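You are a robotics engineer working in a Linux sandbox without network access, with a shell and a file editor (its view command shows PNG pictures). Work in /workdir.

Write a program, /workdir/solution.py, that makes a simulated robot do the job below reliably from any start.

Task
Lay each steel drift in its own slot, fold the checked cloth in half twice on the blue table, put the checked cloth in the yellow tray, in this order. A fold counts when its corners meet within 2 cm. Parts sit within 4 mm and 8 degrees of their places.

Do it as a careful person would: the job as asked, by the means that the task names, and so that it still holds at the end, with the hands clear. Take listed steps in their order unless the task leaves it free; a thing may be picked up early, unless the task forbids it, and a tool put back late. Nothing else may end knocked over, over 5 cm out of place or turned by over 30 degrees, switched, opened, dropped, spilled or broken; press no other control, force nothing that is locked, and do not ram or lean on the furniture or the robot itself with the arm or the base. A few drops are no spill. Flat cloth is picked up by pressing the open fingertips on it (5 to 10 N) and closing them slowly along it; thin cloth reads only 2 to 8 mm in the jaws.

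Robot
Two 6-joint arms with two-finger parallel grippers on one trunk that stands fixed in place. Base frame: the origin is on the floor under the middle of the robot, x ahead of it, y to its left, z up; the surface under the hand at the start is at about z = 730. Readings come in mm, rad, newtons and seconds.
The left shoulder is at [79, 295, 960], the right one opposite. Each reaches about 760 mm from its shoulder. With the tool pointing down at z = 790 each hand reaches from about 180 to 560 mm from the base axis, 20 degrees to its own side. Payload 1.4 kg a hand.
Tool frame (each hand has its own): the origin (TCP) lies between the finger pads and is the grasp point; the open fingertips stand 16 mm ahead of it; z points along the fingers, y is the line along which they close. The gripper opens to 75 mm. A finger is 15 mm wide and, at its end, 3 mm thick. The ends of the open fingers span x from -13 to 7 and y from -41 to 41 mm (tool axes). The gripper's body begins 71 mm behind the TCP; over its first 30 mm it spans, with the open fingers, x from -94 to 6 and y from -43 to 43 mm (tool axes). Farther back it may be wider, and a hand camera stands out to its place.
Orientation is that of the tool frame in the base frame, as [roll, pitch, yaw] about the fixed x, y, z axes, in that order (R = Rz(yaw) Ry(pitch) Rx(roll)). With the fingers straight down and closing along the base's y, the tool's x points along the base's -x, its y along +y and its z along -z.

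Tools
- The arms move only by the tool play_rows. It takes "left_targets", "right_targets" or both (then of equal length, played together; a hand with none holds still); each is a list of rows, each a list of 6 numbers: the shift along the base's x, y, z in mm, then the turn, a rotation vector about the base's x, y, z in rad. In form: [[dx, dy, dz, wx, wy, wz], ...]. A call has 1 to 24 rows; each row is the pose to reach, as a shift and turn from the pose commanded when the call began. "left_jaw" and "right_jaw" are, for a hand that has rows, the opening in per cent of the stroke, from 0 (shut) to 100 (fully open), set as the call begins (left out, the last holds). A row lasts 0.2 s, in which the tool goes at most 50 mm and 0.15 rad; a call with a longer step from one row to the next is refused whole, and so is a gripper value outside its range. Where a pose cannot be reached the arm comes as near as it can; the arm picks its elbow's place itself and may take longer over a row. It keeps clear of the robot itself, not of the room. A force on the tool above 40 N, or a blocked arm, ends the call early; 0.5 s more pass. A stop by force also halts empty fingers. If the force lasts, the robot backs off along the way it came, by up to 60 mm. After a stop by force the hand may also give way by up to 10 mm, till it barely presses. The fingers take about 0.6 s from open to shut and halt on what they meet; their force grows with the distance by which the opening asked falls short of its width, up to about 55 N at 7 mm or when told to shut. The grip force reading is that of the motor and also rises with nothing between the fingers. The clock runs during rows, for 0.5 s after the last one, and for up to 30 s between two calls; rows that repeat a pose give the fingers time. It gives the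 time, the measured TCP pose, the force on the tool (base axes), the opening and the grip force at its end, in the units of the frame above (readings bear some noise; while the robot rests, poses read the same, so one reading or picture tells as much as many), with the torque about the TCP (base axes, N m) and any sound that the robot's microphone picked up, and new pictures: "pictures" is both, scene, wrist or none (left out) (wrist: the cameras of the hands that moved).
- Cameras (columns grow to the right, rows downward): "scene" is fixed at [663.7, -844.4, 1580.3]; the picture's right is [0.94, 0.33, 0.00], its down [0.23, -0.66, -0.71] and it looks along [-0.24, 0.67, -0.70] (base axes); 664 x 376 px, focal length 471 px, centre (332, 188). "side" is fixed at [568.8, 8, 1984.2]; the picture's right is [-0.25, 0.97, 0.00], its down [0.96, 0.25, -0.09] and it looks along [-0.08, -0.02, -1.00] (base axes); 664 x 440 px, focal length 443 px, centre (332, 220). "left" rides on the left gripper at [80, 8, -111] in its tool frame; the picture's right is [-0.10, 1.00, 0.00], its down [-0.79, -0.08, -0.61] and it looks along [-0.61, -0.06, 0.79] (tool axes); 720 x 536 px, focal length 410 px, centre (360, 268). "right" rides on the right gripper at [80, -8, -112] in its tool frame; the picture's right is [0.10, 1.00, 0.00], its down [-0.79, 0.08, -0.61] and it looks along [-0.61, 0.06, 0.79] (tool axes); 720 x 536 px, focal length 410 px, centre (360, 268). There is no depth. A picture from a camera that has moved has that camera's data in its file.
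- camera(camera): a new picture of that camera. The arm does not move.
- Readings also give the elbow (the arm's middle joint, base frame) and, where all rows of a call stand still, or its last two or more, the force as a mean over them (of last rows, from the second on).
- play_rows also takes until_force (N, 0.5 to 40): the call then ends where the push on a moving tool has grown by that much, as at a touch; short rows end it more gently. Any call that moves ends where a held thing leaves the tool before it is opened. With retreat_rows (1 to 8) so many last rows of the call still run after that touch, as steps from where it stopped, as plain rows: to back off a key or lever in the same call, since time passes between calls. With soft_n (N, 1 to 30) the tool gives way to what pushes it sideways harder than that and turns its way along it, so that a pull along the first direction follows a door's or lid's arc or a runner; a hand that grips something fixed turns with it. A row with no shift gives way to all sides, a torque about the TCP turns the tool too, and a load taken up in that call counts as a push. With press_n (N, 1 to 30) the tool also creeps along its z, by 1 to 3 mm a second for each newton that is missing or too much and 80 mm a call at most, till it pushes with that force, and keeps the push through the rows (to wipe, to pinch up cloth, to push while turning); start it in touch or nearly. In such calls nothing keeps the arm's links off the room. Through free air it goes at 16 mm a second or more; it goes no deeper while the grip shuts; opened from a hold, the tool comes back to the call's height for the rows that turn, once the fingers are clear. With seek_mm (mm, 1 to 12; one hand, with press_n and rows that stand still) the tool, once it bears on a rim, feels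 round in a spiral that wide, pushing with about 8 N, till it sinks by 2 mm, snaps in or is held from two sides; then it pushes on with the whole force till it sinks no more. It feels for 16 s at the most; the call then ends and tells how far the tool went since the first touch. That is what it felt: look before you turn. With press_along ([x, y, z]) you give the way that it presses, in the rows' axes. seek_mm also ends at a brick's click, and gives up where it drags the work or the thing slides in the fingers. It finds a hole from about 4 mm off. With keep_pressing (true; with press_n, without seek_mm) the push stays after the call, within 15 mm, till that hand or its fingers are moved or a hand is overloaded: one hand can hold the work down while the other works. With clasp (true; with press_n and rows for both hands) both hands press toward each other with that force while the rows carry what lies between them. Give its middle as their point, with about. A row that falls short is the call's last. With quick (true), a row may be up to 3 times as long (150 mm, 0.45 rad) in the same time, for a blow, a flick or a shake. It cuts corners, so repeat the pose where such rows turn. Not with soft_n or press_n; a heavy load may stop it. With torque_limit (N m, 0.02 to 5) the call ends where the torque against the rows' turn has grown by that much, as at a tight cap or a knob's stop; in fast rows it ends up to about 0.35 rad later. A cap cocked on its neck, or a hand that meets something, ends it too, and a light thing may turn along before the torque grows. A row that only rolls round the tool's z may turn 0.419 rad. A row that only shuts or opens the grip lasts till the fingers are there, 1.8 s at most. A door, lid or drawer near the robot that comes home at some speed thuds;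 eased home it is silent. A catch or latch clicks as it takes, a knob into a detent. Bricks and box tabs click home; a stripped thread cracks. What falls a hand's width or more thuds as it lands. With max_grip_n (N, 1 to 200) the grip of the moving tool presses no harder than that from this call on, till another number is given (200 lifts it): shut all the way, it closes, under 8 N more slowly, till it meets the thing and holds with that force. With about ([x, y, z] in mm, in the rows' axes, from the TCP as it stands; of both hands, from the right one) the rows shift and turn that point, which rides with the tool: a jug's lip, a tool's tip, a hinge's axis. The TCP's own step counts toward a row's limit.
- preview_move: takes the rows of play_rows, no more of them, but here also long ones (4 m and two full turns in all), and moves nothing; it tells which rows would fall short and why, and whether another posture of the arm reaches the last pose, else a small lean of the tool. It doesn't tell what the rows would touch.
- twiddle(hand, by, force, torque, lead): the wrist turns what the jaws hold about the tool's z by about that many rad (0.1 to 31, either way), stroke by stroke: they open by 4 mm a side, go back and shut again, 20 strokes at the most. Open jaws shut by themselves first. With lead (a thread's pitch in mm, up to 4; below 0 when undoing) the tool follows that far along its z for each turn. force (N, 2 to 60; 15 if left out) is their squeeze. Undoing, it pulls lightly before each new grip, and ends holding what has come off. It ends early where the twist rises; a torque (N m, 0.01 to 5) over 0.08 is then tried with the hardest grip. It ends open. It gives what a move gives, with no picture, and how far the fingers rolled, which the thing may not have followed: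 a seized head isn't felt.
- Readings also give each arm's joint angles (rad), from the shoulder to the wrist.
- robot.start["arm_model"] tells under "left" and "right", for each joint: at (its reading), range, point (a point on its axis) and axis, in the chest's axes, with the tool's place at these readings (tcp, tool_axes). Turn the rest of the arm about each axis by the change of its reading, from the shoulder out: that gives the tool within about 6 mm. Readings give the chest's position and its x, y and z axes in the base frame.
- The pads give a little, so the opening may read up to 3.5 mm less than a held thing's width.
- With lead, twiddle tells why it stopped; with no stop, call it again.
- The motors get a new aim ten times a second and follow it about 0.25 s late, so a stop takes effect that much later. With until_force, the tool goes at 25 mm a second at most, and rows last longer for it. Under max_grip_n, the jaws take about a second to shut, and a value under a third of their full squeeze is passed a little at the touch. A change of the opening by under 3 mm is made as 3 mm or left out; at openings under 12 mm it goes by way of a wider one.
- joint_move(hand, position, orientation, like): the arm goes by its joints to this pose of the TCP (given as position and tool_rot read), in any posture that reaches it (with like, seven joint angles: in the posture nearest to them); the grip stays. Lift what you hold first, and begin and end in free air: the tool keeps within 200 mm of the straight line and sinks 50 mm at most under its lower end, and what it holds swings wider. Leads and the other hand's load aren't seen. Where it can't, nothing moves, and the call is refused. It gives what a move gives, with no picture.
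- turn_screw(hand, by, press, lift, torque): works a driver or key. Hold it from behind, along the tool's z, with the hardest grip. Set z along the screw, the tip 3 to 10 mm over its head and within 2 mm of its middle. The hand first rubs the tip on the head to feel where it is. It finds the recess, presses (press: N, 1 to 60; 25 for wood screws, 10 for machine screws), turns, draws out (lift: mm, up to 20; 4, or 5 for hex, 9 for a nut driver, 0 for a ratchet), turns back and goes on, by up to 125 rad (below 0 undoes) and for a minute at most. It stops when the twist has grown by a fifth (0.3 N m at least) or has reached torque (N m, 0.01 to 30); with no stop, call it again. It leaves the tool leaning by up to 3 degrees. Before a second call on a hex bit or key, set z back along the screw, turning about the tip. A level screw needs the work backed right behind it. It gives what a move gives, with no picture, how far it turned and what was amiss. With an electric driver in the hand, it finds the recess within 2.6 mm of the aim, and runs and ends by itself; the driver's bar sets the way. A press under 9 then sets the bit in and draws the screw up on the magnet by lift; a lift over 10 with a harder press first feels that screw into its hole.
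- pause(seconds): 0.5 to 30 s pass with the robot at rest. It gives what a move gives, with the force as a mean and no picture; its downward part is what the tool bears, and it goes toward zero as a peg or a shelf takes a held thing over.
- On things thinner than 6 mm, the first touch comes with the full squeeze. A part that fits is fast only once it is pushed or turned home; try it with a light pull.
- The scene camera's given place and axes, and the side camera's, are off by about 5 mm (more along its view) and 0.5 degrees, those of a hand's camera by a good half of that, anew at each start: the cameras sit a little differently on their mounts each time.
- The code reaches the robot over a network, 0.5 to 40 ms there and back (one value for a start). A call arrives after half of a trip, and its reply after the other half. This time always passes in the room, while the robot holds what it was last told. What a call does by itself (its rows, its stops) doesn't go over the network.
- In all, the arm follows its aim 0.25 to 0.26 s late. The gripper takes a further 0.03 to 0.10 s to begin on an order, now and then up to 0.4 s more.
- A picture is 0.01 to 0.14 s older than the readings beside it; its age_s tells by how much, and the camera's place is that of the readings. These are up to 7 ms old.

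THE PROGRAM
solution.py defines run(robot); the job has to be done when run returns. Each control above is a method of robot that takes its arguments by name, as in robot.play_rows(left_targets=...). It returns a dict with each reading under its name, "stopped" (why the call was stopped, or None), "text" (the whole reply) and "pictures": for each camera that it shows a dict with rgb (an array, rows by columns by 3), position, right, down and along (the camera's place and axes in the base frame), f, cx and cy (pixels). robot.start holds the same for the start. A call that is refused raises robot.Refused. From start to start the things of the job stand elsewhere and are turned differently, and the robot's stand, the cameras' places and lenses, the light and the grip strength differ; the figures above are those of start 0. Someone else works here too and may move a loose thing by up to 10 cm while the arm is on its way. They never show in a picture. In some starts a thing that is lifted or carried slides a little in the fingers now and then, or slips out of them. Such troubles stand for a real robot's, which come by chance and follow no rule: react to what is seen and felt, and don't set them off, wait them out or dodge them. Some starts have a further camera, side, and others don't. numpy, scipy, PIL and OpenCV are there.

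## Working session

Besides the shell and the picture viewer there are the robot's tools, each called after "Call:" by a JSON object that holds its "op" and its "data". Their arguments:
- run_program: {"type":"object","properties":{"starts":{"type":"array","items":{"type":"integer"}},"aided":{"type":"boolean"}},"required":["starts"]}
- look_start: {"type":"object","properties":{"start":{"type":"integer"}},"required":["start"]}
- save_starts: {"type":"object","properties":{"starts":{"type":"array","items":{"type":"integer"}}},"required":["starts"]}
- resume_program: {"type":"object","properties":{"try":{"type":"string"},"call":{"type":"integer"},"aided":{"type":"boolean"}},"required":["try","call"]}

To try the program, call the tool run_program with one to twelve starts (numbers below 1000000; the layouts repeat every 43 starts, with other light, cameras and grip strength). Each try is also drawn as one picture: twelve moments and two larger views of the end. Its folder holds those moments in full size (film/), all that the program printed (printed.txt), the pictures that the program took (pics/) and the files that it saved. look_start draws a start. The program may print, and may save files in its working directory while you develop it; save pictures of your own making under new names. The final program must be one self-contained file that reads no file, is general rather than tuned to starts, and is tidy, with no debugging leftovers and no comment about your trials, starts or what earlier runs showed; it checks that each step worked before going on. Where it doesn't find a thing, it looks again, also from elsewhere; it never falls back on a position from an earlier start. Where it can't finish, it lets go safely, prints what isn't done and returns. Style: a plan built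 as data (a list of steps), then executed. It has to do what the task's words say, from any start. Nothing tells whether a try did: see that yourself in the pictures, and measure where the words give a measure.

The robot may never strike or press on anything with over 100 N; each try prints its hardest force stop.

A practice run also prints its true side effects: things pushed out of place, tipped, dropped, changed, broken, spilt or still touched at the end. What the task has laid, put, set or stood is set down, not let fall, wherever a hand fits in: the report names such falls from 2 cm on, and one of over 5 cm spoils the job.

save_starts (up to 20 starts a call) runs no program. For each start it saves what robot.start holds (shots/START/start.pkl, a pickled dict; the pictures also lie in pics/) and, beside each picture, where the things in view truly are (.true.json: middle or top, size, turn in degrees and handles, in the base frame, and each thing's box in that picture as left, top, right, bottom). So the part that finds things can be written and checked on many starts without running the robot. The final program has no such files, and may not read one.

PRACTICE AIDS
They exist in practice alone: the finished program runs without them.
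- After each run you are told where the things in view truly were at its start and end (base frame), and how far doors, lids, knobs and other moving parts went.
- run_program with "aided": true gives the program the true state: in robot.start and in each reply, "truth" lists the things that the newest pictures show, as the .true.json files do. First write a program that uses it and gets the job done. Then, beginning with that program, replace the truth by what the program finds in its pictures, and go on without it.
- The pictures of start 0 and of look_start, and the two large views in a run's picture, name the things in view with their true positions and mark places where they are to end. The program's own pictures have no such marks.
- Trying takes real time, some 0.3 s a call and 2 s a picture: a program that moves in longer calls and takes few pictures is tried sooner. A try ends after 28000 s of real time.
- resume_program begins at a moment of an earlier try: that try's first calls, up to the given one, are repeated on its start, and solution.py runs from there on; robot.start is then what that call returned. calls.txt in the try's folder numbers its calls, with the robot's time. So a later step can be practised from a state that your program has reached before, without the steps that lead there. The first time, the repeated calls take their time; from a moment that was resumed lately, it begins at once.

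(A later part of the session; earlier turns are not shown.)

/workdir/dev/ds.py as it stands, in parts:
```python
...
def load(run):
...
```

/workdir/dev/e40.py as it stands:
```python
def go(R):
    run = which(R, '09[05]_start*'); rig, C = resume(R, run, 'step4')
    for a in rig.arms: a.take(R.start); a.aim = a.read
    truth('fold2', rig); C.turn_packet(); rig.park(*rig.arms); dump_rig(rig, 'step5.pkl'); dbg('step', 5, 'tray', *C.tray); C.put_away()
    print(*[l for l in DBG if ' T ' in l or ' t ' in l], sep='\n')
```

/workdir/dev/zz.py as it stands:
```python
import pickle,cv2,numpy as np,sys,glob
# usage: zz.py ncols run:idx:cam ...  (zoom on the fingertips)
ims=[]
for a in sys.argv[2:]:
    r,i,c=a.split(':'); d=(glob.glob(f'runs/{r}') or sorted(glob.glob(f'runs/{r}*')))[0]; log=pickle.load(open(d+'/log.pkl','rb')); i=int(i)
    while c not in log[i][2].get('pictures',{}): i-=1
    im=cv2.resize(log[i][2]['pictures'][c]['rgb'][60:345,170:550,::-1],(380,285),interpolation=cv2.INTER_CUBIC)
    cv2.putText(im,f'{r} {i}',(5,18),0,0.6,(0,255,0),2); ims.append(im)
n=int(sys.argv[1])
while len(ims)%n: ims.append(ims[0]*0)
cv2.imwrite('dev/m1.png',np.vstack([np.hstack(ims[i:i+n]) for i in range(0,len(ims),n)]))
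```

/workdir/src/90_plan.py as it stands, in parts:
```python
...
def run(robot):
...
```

Call:
{"op": "run_program", "data": {"starts": [5,6,10,11,14,16,18,20], "aided": true}}

```text
start 5: the program ran to its end; ended at 470 s after 277 calls; force stops 0; side effects: none; picture: runs/103_start5/film.png
truly, at the start (base frame, mm): long drift middle [358.0, 360.0, 738.0], turned 7.0 degrees; medium drift middle [267.0, 261.0, 738.0], turned 80.0 degrees; short drift middle [380.0, 291.0, 738.0], turned -157.0 degrees; stubby drift middle [299.0, 101.0, 738.0], turned -42.0 degrees; tiny drift middle [431.0, 172.0, 738.0], turned 55.0 degrees; checked cloth middle [520.0, -92.0, 731.0], its own corners [[348.0, 48.0, 731.0], [382.0, -263.0, 731.0], [695.0, -231.0, 731.0], [661.0, 82.0, 731.0]], 100% lying open; blue table top [545.0, -15.0, 730.0], turned -90.0 degrees; yellow tray top [504.0, -377.0, 734.0], turned -92.0 degrees; yellow tray middle [504.0, -377.0, 745.0], turned -92.0 degrees
truly, at the end (base frame, mm): long drift middle [579.0, 335.0, 754.0], turned 0.0 degrees; medium drift middle [579.0, 288.0, 754.0], turned -1.0 degrees; short drift middle [579.0, 241.0, 754.0], turned 180.0 degrees; stubby drift middle [579.0, 193.0, 754.0], turned 0.0 degrees; tiny drift middle [579.0, 144.0, 754.0], turned 0.0 degrees; checked cloth middle [504.0, -383.0, 738.0], its own corners [[577.0, -309.0, 737.0], [579.0, -307.0, 740.0], [581.0, -313.0, 740.0], [581.0, -313.0, 735.0]], 26% lying open; blue table top [545.0, -15.0, 730.0], turned -90.0 degrees; yellow tray top [504.0, -377.0, 734.0], turned -92.0 degrees; yellow tray middle [504.0, -377.0, 745.0], turned -92.0 degrees
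The drifts lie in their slots, and the folded cloth lies in the tray.
190 scoop 47 48 jaws 2.7 2.4 behind 0.0 | 204 fold1 L -5,4,3 R 1,6,6 top 10 | 213 fold1 L 1,6,3 R 6,1,6 top 10 | 229 scoop 44 44 jaws 4.1 7.6 behind 0.0 | 244 fold2 1,5,2 4,4,3 -1,4,5 XY 5 ALL 6 top 18 | 259 fold2 -5,3,1 -3,5,3 -4,1,5 XY 5 ALL 6 top 17 | 276 seen [ 503.4 -377.8] 0.0 [158.8 149.8] 1.03 off [-5.4 -4.1] | 276 end -4,4,2 -2,6,5 0,0,5 XY 6 ALL 8 top 23

start 6: the program ran to its end; ended at 562 s after 308 calls; force stops 0; side effects: none; picture: runs/103_start6/film.png
truly, at the start (base frame, mm): long drift middle [272.0, 142.0, 738.0], turned 101.0 degrees; medium drift middle [303.0, 372.0, 738.0], turned 98.0 degrees; short drift middle [369.0, 146.0, 738.0], turned 103.0 degrees; stubby drift middle [476.0, 326.0, 738.0], turned -89.0 degrees; tiny drift middle [366.0, 306.0, 738.0], turned 103.0 degrees; checked cloth middle [485.0, -85.0, 731.0], its own corners [[312.0, 53.0, 731.0], [350.0, -260.0, 731.0], [662.0, -223.0, 731.0], [624.0, 91.0, 731.0]], 100% lying open; blue table top [545.0, -15.0, 730.0], turned -90.0 degrees; yellow tray top [534.0, -403.0, 734.0], turned -94.0 degrees
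truly, at the end (base frame, mm): long drift middle [579.0, 336.0, 754.0], turned -180.0 degrees; medium drift middle [579.0, 288.0, 754.0], turned 0.0 degrees; short drift middle [579.0, 241.0, 754.0], turned 180.0 degrees; stubby drift middle [579.0, 192.0, 754.0], turned 0.0 degrees; tiny drift middle [579.0, 143.0, 754.0], turned 0.0 degrees; checked cloth middle [532.0, -408.0, 739.0], its own corners [[611.0, -345.0, 736.0], [618.0, -338.0, 740.0], [617.0, -352.0, 739.0], [612.0, -346.0, 735.0]], 27% lying open; blue table top [545.0, -15.0, 730.0], turned -90.0 degrees; yellow tray top [534.0, -403.0, 734.0], turned -94.0 degrees; yellow tray middle [534.0, -403.0, 745.0], turned -94.0 degrees
truly, parts that move: top tool chest drawer slides from 0 (shut) to 375 (open) mm: 0 at the start, 0 to 0 on the way, 0 at the end
The drifts lie in their slots, and the folded cloth lies in the tray.
168 scoop 47 43 jaws 2.4 2.6 behind 0.0 | 182 fold1 L -5,2,2 R 0,2,5 top 10 | 191 fold1 L 0,5,2 R 3,1,5 top 9 | 207 scoop 45 41 jaws 3.6 2.4 behind 0.0 | 210 fold1 L -1,3,2 R -2,1,2 top 14 | 219 fold1 L 0,2,2 R 1,0,2 top 10 | 235 scoop 45 41 jaws 4.0 3.6 behind 0.0 | 238 fold1 L -1,0,2 R 0,-2,3 top 12 | 247 fold1 L -1,1,2 R 0,-2,3 top 11 | 263 scoop 44 42 jaws 3.6 4.0 behind 0.0 | 277 fold2 -1,1,2 11,0,15 -10,-9,13 XY 22 ALL 22 top 26 | 292 fold2 0,-1,2 5,10,15 5,-11,12 XY 21 ALL 21 top 26 | 307 seen [ 519.5 -409.6] -0.1 [159.5 151.4] 1.02 off [-5.  -0.5] | 307 end -1,1,1 6,8,5 5,-6,4 XY 14 ALL 14 top 28

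start 10: the program ran to its end; ended at 610 s after 325 calls; force stops 1, the hardest at 40 N; side effects: none; picture: runs/103_start10/film.png
truly, at the start (base frame, mm): long drift middle [498.0, 107.0, 738.0], turned -176.0 degrees; medium drift middle [366.0, 319.0, 738.0], turned 79.0 degrees; short drift middle [448.0, 193.0, 738.0], turned -102.0 degrees; stubby drift middle [514.0, 249.0, 738.0], turned 118.0 degrees; tiny drift middle [356.0, 188.0, 738.0], turned -115.0 degrees; checked cloth middle [535.0, -85.0, 731.0], its own corners [[362.0, 53.0, 731.0], [400.0, -260.0, 731.0], [712.0, -223.0, 731.0], [674.0, 91.0, 731.0]], 100% lying open; blue table top [595.0, -15.0, 730.0], turned -90.0 degrees; yellow tray top [522.0, -403.0, 734.0], turned -93.0 degrees; yellow tray middle [522.0, -403.0, 745.0], turned -93.0 degrees
truly, at the end (base frame, mm): long drift middle [629.0, 335.0, 754.0], turned 180.0 degrees; medium drift middle [629.0, 287.0, 754.0], turned 0.0 degrees; short drift middle [629.0, 240.0, 754.0], turned 0.0 degrees; stubby drift middle [629.0, 192.0, 754.0], turned 0.0 degrees; tiny drift middle [629.0, 145.0, 754.0], turned 0.0 degrees; checked cloth middle [523.0, -407.0, 738.0], its own corners [[599.0, -340.0, 736.0], [603.0, -335.0, 738.0], [602.0, -336.0, 740.0], [602.0, -343.0, 735.0]], 27% lying open; blue table top [595.0, -15.0, 730.0], turned -90.0 degrees; yellow tray top [522.0, -403.0, 734.0], turned -93.0 degrees; yellow tray middle [522.0, -403.0, 745.0], turned -93.0 degrees; door middle [-149.0, 522.0, 999.0], turned to 0.0 degrees (shut 0.0, open 100.0)
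truly, parts that move: door turns from 0 (shut) to 100 (open) degrees: 0 at the start, 0 to 0 on the way, 0 at the end; second tool chest drawer slides from 0 (shut) to 375 (open) mm: 0 at the start, 0 to 0 on the way, 0 at the end; top tool chest drawer slides from 0 (shut) to 375 (open) mm: 0 at the start, 0 to 0 on the way, 0 at the end
  104  5 (left hand): the held thing left the tool; the commanded po
  241 REACH
  311  6 (right hand): the force on the tool passed its limit at 40 
The drifts lie in their slots, and the folded cloth lies in the tray.
218 scoop 45 46 jaws 2.9 2.7 behind 0.0 | 232 fold1 L -5,3,2 R -1,4,5 top 9 | 243 fold1 L 1,5,2 R 3,2,5 top 9 | 259 scoop 44 42 jaws 3.8 5.0 behind 0.0 | 262 fold1 L 1,6,2 R 3,0,2 top 12 | 276 scoop 45 42 jaws 6.1 6.7 behind 0.0 | 290 fold2 1,4,1 13,6,3 10,6,4 XY 14 ALL 14 top 22 | 305 fold2 -4,2,1 0,14,3 -2,11,4 XY 14 ALL 14 top 23 | 322 seen [ 509.5 -407.3] -0.06 [158.1 146.3] 1.03 off [-4.4  1.5] | 322 end -3,3,1 1,8,3 0,7,5 XY 8 ALL 8 top 24

start 11: the program ran to its end; ended at 575 s after 316 calls; force stops 0; side effects: none; picture: runs/103_start11/film.png
truly, at the start (base frame, mm): long drift middle [430.0, 419.0, 738.0], turned -94.0 degrees; medium drift middle [361.0, 310.0, 738.0], turned 107.0 degrees; short drift middle [448.0, 202.0, 738.0], turned 75.0 degrees; stubby drift middle [481.0, 326.0, 738.0], turned 73.0 degrees; tiny drift middle [518.0, 159.0, 738.0], turned 100.0 degrees; checked cloth middle [546.0, -40.0, 731.0], its own corners [[370.0, 95.0, 731.0], [414.0, -218.0, 731.0], [725.0, -175.0, 731.0], [683.0, 138.0, 731.0]], 100% lying open; blue table top [595.0, 35.0, 730.0], turned -90.0 degrees; yellow tray top [542.0, -329.0, 734.0], turned -88.0 degrees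; yellow tray middle [542.0, -329.0, 745.0], turned -88.0 degrees
truly, at the end (base frame, mm): long drift middle [629.0, 385.0, 754.0], turned -180.0 degrees; medium drift middle [629.0, 338.0, 754.0], turned 0.0 degrees; short drift middle [629.0, 291.0, 754.0], turned 0.0 degrees; stubby drift middle [629.0, 242.0, 754.0], turned 0.0 degrees; tiny drift middle [629.0, 194.0, 754.0], turned 180.0 degrees; checked cloth middle [547.0, -337.0, 739.0], its own corners [[628.0, -276.0, 736.0], [621.0, -265.0, 738.0], [620.0, -286.0, 738.0], [625.0, -272.0, 735.0]], 26% lying open; blue table top [595.0, 35.0, 730.0], turned -90.0 degrees; yellow tray top [542.0, -329.0, 734.0], turned -88.0 degrees; yellow tray middle [542.0, -329.0, 745.0], turned -88.0 degrees
The drifts lie in their slots, and the folded cloth lies in the tray.
179 scoop 47 47 jaws 2.3 2.3 behind 0.0 | 193 fold1 L -8,4,2 R 0,5,4 top 11 | 202 fold1 L 2,8,2 R 5,1,4 top 11 | 217 scoop 46 43 jaws 6.5 3.0 behind 0.0 | 220 fold1 L 0,3,1 R -4,-2,4 top 20 | 236 scoop 45 44 jaws 3.8 2.3 behind 0.0 | 239 fold1 L -6,-7,1 R -10,-2,5 top 28 | 247 fold1 L -6,-7,1 R -5,2,7 top 13 | 263 scoop 44 44 jaws 4.2 3.4 behind 0.0 | 278 fold2 -7,-10,2 -11,7,6 -29,6,7 XY 29 ALL 30 top 29 | 298 fold2 7,-10,2 -11,-8,6 -14,-26,6 XY 29 ALL 30 top 28 | 315 seen [ 539.3 -329.1] -0.07 [157.8 152. ] 1.01 off [ 0.6 -2.6] | 315 end 3,-4,1 -4,7,3 -5,-14,3 XY 21 ALL 21 top 28

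start 14: the program ran to its end; ended at 528 s after 301 calls; force stops 0; side effects: none; picture: runs/103_start14/film.png
truly, at the start (base frame, mm): long drift middle [292.0, 326.0, 738.0], turned -84.0 degrees; medium drift middle [240.0, 157.0, 738.0], turned -91.0 degrees; short drift middle [402.0, 254.0, 738.0], turned -83.0 degrees; stubby drift middle [400.0, 408.0, 738.0], turned 25.0 degrees; tiny drift middle [241.0, 299.0, 738.0], turned 101.0 degrees; checked cloth middle [441.0, -49.0, 731.0], its own corners [[266.0, 87.0, 731.0], [308.0, -225.0, 731.0], [619.0, -184.0, 731.0], [579.0, 128.0, 731.0]], 100% lying open; blue table top [495.0, 35.0, 730.0], turned -90.0 degrees; yellow tray top [374.0, -344.0, 734.0], turned -95.0 degrees; yellow tray middle [374.0, -344.0, 745.0], turned -95.0 degrees
truly, at the end (base frame, mm): long drift middle [529.0, 386.0, 754.0], turned 0.0 degrees; medium drift middle [529.0, 338.0, 754.0], turned 0.0 degrees; short drift middle [529.0, 291.0, 754.0], turned 0.0 degrees; stubby drift middle [529.0, 242.0, 754.0], turned 0.0 degrees; tiny drift middle [529.0, 194.0, 754.0], turned 0.0 degrees; checked cloth middle [378.0, -333.0, 739.0], its own corners [[460.0, -275.0, 736.0], [459.0, -260.0, 745.0], [464.0, -280.0, 745.0], [460.0, -274.0, 735.0]], 27% lying open; blue table top [495.0, 35.0, 730.0], turned -90.0 degrees; yellow tray top [374.0, -344.0, 734.0], turned -95.0 degrees; yellow tray middle [374.0, -344.0, 745.0], turned -95.0 degrees
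The drifts lie in their slots, and the folded cloth lies in the tray.
170 scoop 48 44 jaws 2.4 2.4 behind 0.0 | 184 fold1 L -7,3,3 R -1,5,6 top 11 | 193 fold1 L 1,7,3 R 4,2,6 top 11 | 208 scoop 46 40 jaws 5.7 2.4 behind 0.0 | 211 fold1 L 0,4,1 R 0,-1,3 top 11 | 227 scoop 47 43 jaws 3.6 3.3 behind 0.0 | 230 fold1 L -3,-4,1 R -1,-2,4 top 20 | 238 fold1 L -4,-3,1 R -1,-1,4 top 17 | 254 scoop 43 41 jaws 3.9 4.8 behind 0.0 | 269 fold2 -3,-4,1 12,8,18 -2,-9,11 XY 22 ALL 25 top 25 | 284 fold2 2,-5,1 -1,20,6 6,-6,11 XY 26 ALL 27 top 23 | 300 seen [ 371.1 -321.2] -0.11 [158.9 148. ] 1.02 off [ 0.2 16.8] | 300 end 0,-1,1 -1,14,10 4,-6,10 XY 20 ALL 20 top 30

start 16: the program ran to its end; ended at 644 s after 342 calls; force stops 0; side effects: none; picture: runs/103_start16/film.png
truly, at the start (base frame, mm): long drift middle [410.0, 280.0, 738.0], turned -90.0 degrees; medium drift middle [342.0, 244.0, 738.0], turned 125.0 degrees; short drift middle [388.0, 392.0, 738.0], turned -170.0 degrees; stubby drift middle [509.0, 379.0, 738.0], turned -103.0 degrees; tiny drift middle [445.0, 149.0, 738.0], turned -92.0 degrees; checked cloth middle [505.0, -25.0, 731.0], its own corners [[325.0, 105.0, 731.0], [378.0, -207.0, 731.0], [688.0, -155.0, 731.0], [636.0, 157.0, 731.0]], 100% lying open; blue table top [595.0, 35.0, 730.0], turned -90.0 degrees; yellow tray top [613.0, -318.0, 734.0], turned -90.0 degrees
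truly, at the end (base frame, mm): long drift middle [629.0, 385.0, 754.0], turned 0.0 degrees; medium drift middle [629.0, 338.0, 754.0], turned 179.0 degrees; short drift middle [629.0, 290.0, 754.0], turned 180.0 degrees; stubby drift middle [629.0, 242.0, 754.0], turned 180.0 degrees; tiny drift middle [629.0, 195.0, 754.0], turned 0.0 degrees; checked cloth middle [607.0, -306.0, 739.0], its own corners [[683.0, -242.0, 736.0], [683.0, -227.0, 738.0], [691.0, -245.0, 737.0], [685.0, -247.0, 735.0]], 28% lying open; blue table top [595.0, 35.0, 730.0], turned -90.0 degrees; yellow tray top [613.0, -318.0, 734.0], turned -90.0 degrees
truly, parts that move: door turns from 0 (shut) to 100 (open) degrees: 0 at the start, 0 to 0 on the way, 0 at the end
The drifts lie in their slots, and the folded cloth lies in the tray.
176 scoop 44 43 jaws 2.4 2.4 behind 0.0 | 190 fold1 L -4,2,3 R 2,5,3 top 8 | 199 fold1 L 1,4,1 R 5,0,3 top 8 | 215 scoop 44 39 jaws 3.4 2.2 behind 0.0 | 218 fold1 L 1,3,1 R 1,-6,5 top 21 | 232 scoop 43 40 jaws 3.4 2.9 behind 0.0 | 235 fold1 L 1,2,1 R -1,-7,12 top 34 | 243 fold1 L 1,2,1 R -2,-1,2 top 7 | 259 scoop 42 40 jaws 3.8 3.8 behind 0.0 | 274 fold2 0,2,1 27,10,0 11,-3,12 XY 28 ALL 28 top 21 | 289 fold2 -2,0,1 2,28,0 6,11,10 XY 28 ALL 28 top 19 | 301 seen off None | 303 end -1,1,1 3,29,0 7,12,9 XY 29 ALL 29 top 19 | 313 seen off None | 315 end -2,1,1 5,28,0 8,13,7 XY 28 ALL 28 top 20 | 325 seen off None | 327 end -1,2,1 6,28,0 9,14,6 XY 28 ALL 28 top 21 | 341 seen [ 600.2 -301.4] -0.06 [156.9 150.8] 1.02 off [-9.8 18.6] | 341 end -2,5,1 -2,20,3 6,2,2 XY 20 ALL 20 top 29

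start 18: the program ran to its end; ended at 555 s after 322 calls; force stops 1, the hardest at 40 N; side effects: none; picture: runs/103_start18/film.png
truly, at the start (base frame, mm): long drift middle [311.0, 294.0, 738.0], turned -90.0 degrees; medium drift middle [255.0, 202.0, 738.0], turned -70.0 degrees; short drift middle [381.0, 116.0, 738.0], turned -168.0 degrees; stubby drift middle [380.0, 366.0, 738.0], turned -115.0 degrees; tiny drift middle [371.0, 185.0, 738.0], turned -135.0 degrees; checked cloth middle [435.0, -85.0, 731.0], its own corners [[262.0, 53.0, 731.0], [300.0, -260.0, 731.0], [612.0, -223.0, 731.0], [574.0, 91.0, 731.0]], 100% lying open; blue table top [495.0, -15.0, 730.0], turned -90.0 degrees; yellow tray top [510.0, -387.0, 734.0], turned -85.0 degrees
truly, at the end (base frame, mm): long drift middle [529.0, 335.0, 754.0], turned 0.0 degrees; medium drift middle [529.0, 288.0, 754.0], turned 0.0 degrees; short drift middle [529.0, 240.0, 754.0], turned -180.0 degrees; stubby drift middle [529.0, 193.0, 754.0], turned 180.0 degrees; tiny drift middle [529.0, 144.0, 754.0], turned 0.0 degrees; checked cloth middle [505.0, -386.0, 738.0], its own corners [[570.0, -308.0, 736.0], [573.0, -301.0, 738.0], [575.0, -304.0, 740.0], [572.0, -310.0, 735.0]], 27% lying open; blue table top [495.0, -15.0, 730.0], turned -90.0 degrees; yellow tray top [510.0, -387.0, 734.0], turned -85.0 degrees; yellow tray middle [510.0, -387.0, 745.0], turned -85.0 degrees
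  308  7 (right hand): the force on the tool passed its limit at 40 
The drifts lie in their slots, and the folded cloth lies in the tray.
232 scoop 45 46 jaws 2.2 2.6 behind 0.0 | 246 fold1 L -4,3,1 R -1,5,5 top 8 | 255 fold1 L 2,3,1 R 5,3,5 top 7 | 270 scoop 45 43 jaws 3.7 7.0 behind 0.0 | 285 fold2 2,3,1 17,2,3 8,-2,6 XY 17 ALL 17 top 25 | 300 fold2 -2,2,1 2,17,3 4,7,6 XY 17 ALL 17 top 25 | 319 seen [ 501.7 -383.9] 0.08 [159.5 153.9] 1.02 off [-10.9   4. ] | 319 end -2,2,1 1,9,3 3,6,5 XY 9 ALL 9 top 25

start 20: the program ran to its end; ended at 688 s after 373 calls; force stops 0; side effects: none; picture: runs/103_start20/film.png
truly, at the start (base frame, mm): long drift middle [435.0, 348.0, 738.0], turned -90.0 degrees; medium drift middle [336.0, 382.0, 738.0], turned -89.0 degrees; short drift middle [396.0, 190.0, 738.0], turned 171.0 degrees; stubby drift middle [479.0, 509.0, 738.0], turned 40.0 degrees; tiny drift middle [482.0, 251.0, 738.0], turned 84.0 degrees; checked cloth middle [485.0, 15.0, 731.0], its own corners [[312.0, 153.0, 731.0], [350.0, -160.0, 731.0], [662.0, -123.0, 731.0], [625.0, 191.0, 731.0]], 100% lying open; blue table top [545.0, 85.0, 730.0], turned -90.0 degrees; yellow tray top [602.0, -293.0, 734.0], turned -91.0 degrees
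truly, at the end (base frame, mm): long drift middle [579.0, 436.0, 754.0], turned 1.0 degrees; medium drift middle [579.0, 387.0, 754.0], turned 0.0 degrees; short drift middle [579.0, 340.0, 754.0], turned -179.0 degrees; stubby drift middle [579.0, 291.0, 754.0], turned 0.0 degrees; tiny drift middle [579.0, 243.0, 754.0], turned 0.0 degrees; checked cloth middle [458.0, 71.0, 735.0], its own corners [[555.0, 92.0, 732.0], [566.0, 100.0, 732.0], [550.0, 59.0, 734.0], [557.0, 88.0, 731.0]], 27% lying open; blue table top [545.0, 85.0, 730.0], turned -90.0 degrees; yellow tray top [602.0, -293.0, 734.0], turned -91.0 degrees; yellow tray middle [602.0, -293.0, 745.0], turned -91.0 degrees
Could not put the cloth in the tray: the cloth will not go into the tray.
Not done: put the cloth in the tray; take the hands clear
199 scoop 46 45 jaws 2.2 2.9 behind 0.0 | 213 fold1 L -7,4,3 R -1,4,7 top 10 | 222 fold1 L 1,7,3 R 4,2,7 top 10 | 238 scoop 46 43 jaws 2.9 2.9 behind 0.0 | 241 fold1 L 2,7,2 R 6,-5,4 top 16 | 256 scoop 46 43 jaws 6.1 2.9 behind 0.0 | 259 fold1 L 1,6,2 R -1,-5,8 top 28 | 267 fold1 L 2,6,2 R 1,-1,6 top 13 | 282 scoop 45 42 jaws 3.6 3.2 behind 0.0 | 297 fold2 1,4,1 12,5,1 -33,-21,4 XY 51 ALL 52 top 27 | 317 fold2 -4,3,1 2,12,1 3,-37,4 XY 49 ALL 49 top 26 | 331 seen off None | 333 end -2,3,1 7,13,1 -1,-31,4 XY 44 ALL 44 top 24 | 344 seen off None | 346 end -2,4,1 8,13,1 -3,-29,3 XY 43 ALL 43 top 25 | 356 seen off None | 358 end -2,4,1 8,13,1 -4,-29,3 XY 43 ALL 43 top 26 | 369 seen off None | 371 end -2,4,1 9,12,1 -7,-29,3 XY 44 ALL 44 top 26 | 371 FAILED Trouble('the cloth will not go into the tray') Traceback (most recent call last):
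  File "solution.py", line 1809, in run
    action(*arguments)
    ~~~~~~^^^^^^^^^^^^
  File "solution.py", line 1943, in g
    f(*a)
    ~^^^^
  File "solution.py", line 1772, in put_away
    raise Trouble(
```

```bash
cd /workdir; python3 - <<'E'
import subprocess
a=[]
for s,n in ((6,207),(11,217),(14,208),(16,215),(20,238),(10,259),(5,229),(18,270)): a.append(f'103_start{s}:{n}:right')
subprocess.run(['python3','dev/zz.py','4']+a)
import pickle,numpy as np
for s,n in ((6,207),(11,217),(14,208),(16,215),(20,238),(10,259),(5,229),(18,270)):
    log=pickle.load(open(f'runs/103_start{s}/log.pkl','rb'))
    P=lambda i,h='right':np.array(log[i][2][h+'_position']); C=lambda i:np.array([t for t in log[i][2]['truth'] if 'cloth' in t['name']][0]['own_corners'])
    print(s,[log[i][2]['right_gripper_width'] for i in range(n-6,n+1)],'move',(P(n-5)-P(n-6)).round(),(P(n-4)-P(n-6)).round(),'F',np.round(log[n-6][2]['right_ft_force']),'far',(C(n-4)-C(n-6))[[0,3],0],'near',(C(n-4)-C(n-6))[[1,2],0],'z',C(n-4)[[1,2],2]-731,'lift',C(n)[[1,2],2]-731,(C(n)-P(n))[[1,2],0].round())
E
```

```text
6 [59.4, 2.4, 2.4, 2.4, 2.4, 2.4, 2.4] move [20.  9.  0.] [20.  9.  0.] F [-1. -1. 13.] far [-13. -13.] near [26. 29.] z [16. 11.] lift [74. 70.] [-1. -1.]
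11 [59.7, 3.4, 3.4, 3.0, 3.0, 3.0, 3.0] move [24. 10.  1.] [24. 10.  1.] F [-2. -2. 14.] far [-8. -8.] near [24. 32.] z [24. 15.] lift [79. 70.] [-1.  1.]
14 [59.7, 2.4, 2.4, 2.4, 2.4, 2.4, 2.4] move [20.  9.  0.] [20.  9.  0.] F [-2. -2. 14.] far [-13. -12.] near [24. 28.] z [15. 10.] lift [71. 67.] [2. 2.]
16 [59.4, 2.2, 2.2, 2.2, 2.2, 2.2, 2.2] move [25. 10.  0.] [25. 10.  0.] F [-3. -2. 14.] far [-7. -7.] near [23. 28.] z [25. 16.] lift [81. 72.] [-5. -7.]
20 [59.8, 2.9, 2.9, 2.9, 2.9, 2.9, 2.9] move [23. 10.  1.] [23. 10.  1.] F [-2. -2. 14.] far [-6. -7.] near [26. 31.] z [18. 11.] lift [76. 69.] [1. 2.]
10 [60.1, 5.2, 5.2, 5.0, 5.0, 5.0, 5.0] move [20.  7.  1.] [20.  7.  1.] F [-1. -2. 12.] far [-10. -10.] near [26. 30.] z [6. 0.] lift [62. 57.] [2. 4.]
5 [59.5, 7.6, 7.6, 7.6, 7.6, 7.6, 7.6] move [19.  8.  1.] [19.  8.  1.] F [-2. -2. 14.] far [-9. -9.] near [21. 29.] z [5. 0.] lift [59. 53.] [4. 6.]
18 [59.6, 7.0, 7.0, 7.0, 7.0, 7.0, 7.0] move [24.  9.  1.] [24.  9.  1.] F [-2. -2. 15.] far [-9. -8.] near [27. 34.] z [5. 0.] lift [61. 54.] [1. 2.]
```

View /workdir/dev/m1.png

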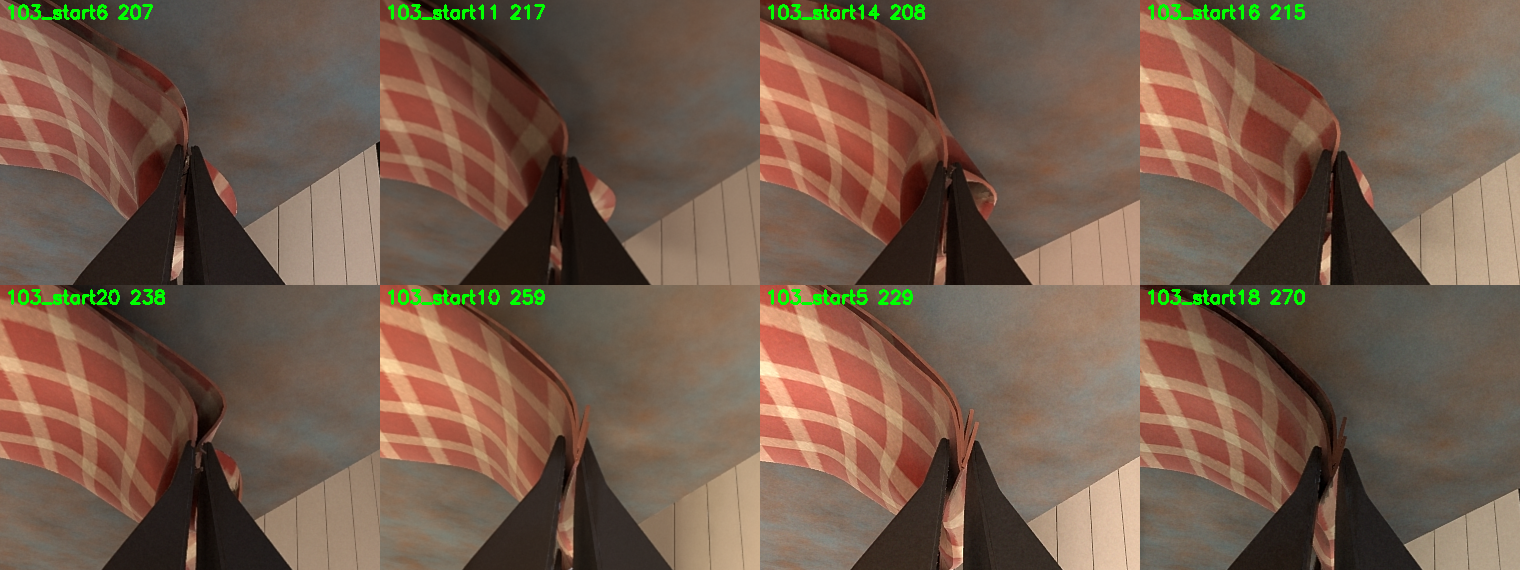

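```bash
cd /workdir; grep -ho "G2=[0-9]*" dev/*.py runs/*/solution.py | sort | uniq -c; grep -l "G2=" dev/e*.py | while read f; do echo $f; head -1 $f | cut -c1-260; done; for f in dev/e3[2-9].py dev/e40.py; do echo $f; head -1 $f | cut -c1-260; done; grep -h "^X = " dev/old_fold_v*.py | cut -c1-260
```

```text
     18 G2=15
     12 G2=20
      9 G2=25
     48 G2=60
      9 G2=7
dev/e17.py
def go(R):
dev/e32.py
def go(R):
dev/e33.py
def go(R):
dev/e34.py
def cs(rig, pictures='scene'):
dev/e35.py
def go(R):
dev/e36.py
def go(R):
dev/e37.py
def go(R):
dev/e38.py
def cs(rig, pictures='scene'):
dev/e39.py
def cs(rig, pictures='scene'):
dev/e40.py
def go(R):
X = dict(W1=38, pull=12, short=38, half=132, W2=75, F2=7, G2=60, bias=20, lean=0.7, inner=38, W=50, land=0)
X = dict(W1=40, F1=10, stretch=4, pull=2, short=36, bias=20, lean2=0.09, W2=50)
X = dict(bias=58, lean2=0.09, s1=34, s2=25, rl2=0.25, h2=16, W2=55)
X = dict(W1=44, low2=13, s1=34, s2=55, W2=66, soft1=1, high=170, pulled=175, tilt=0.47, lean2=0.06, F2=10, soft2=0, drag=3.0, turn=1.3, t2=3, gap2=8)
X = dict(skew=5, put='side', F2=11, low2=12, W2=66, pre=1)
X = dict(skew=5, F2=11, low2=7, W2=66, W1=60, pin=4, nose=0.96, push=8)
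X = dict(m=-1, pats=(20, 36), twist=2.5, skew=5, F2=11, low2=7, W2=66, W1=60, pin=4, nose=0.96, push=8)
X = dict(m=-1, pats=(20, 36), twist=2.5, skew=5, F2=11, low2=7, W2=66, W1=60, pin=4, nose=0.96, push=8)
```

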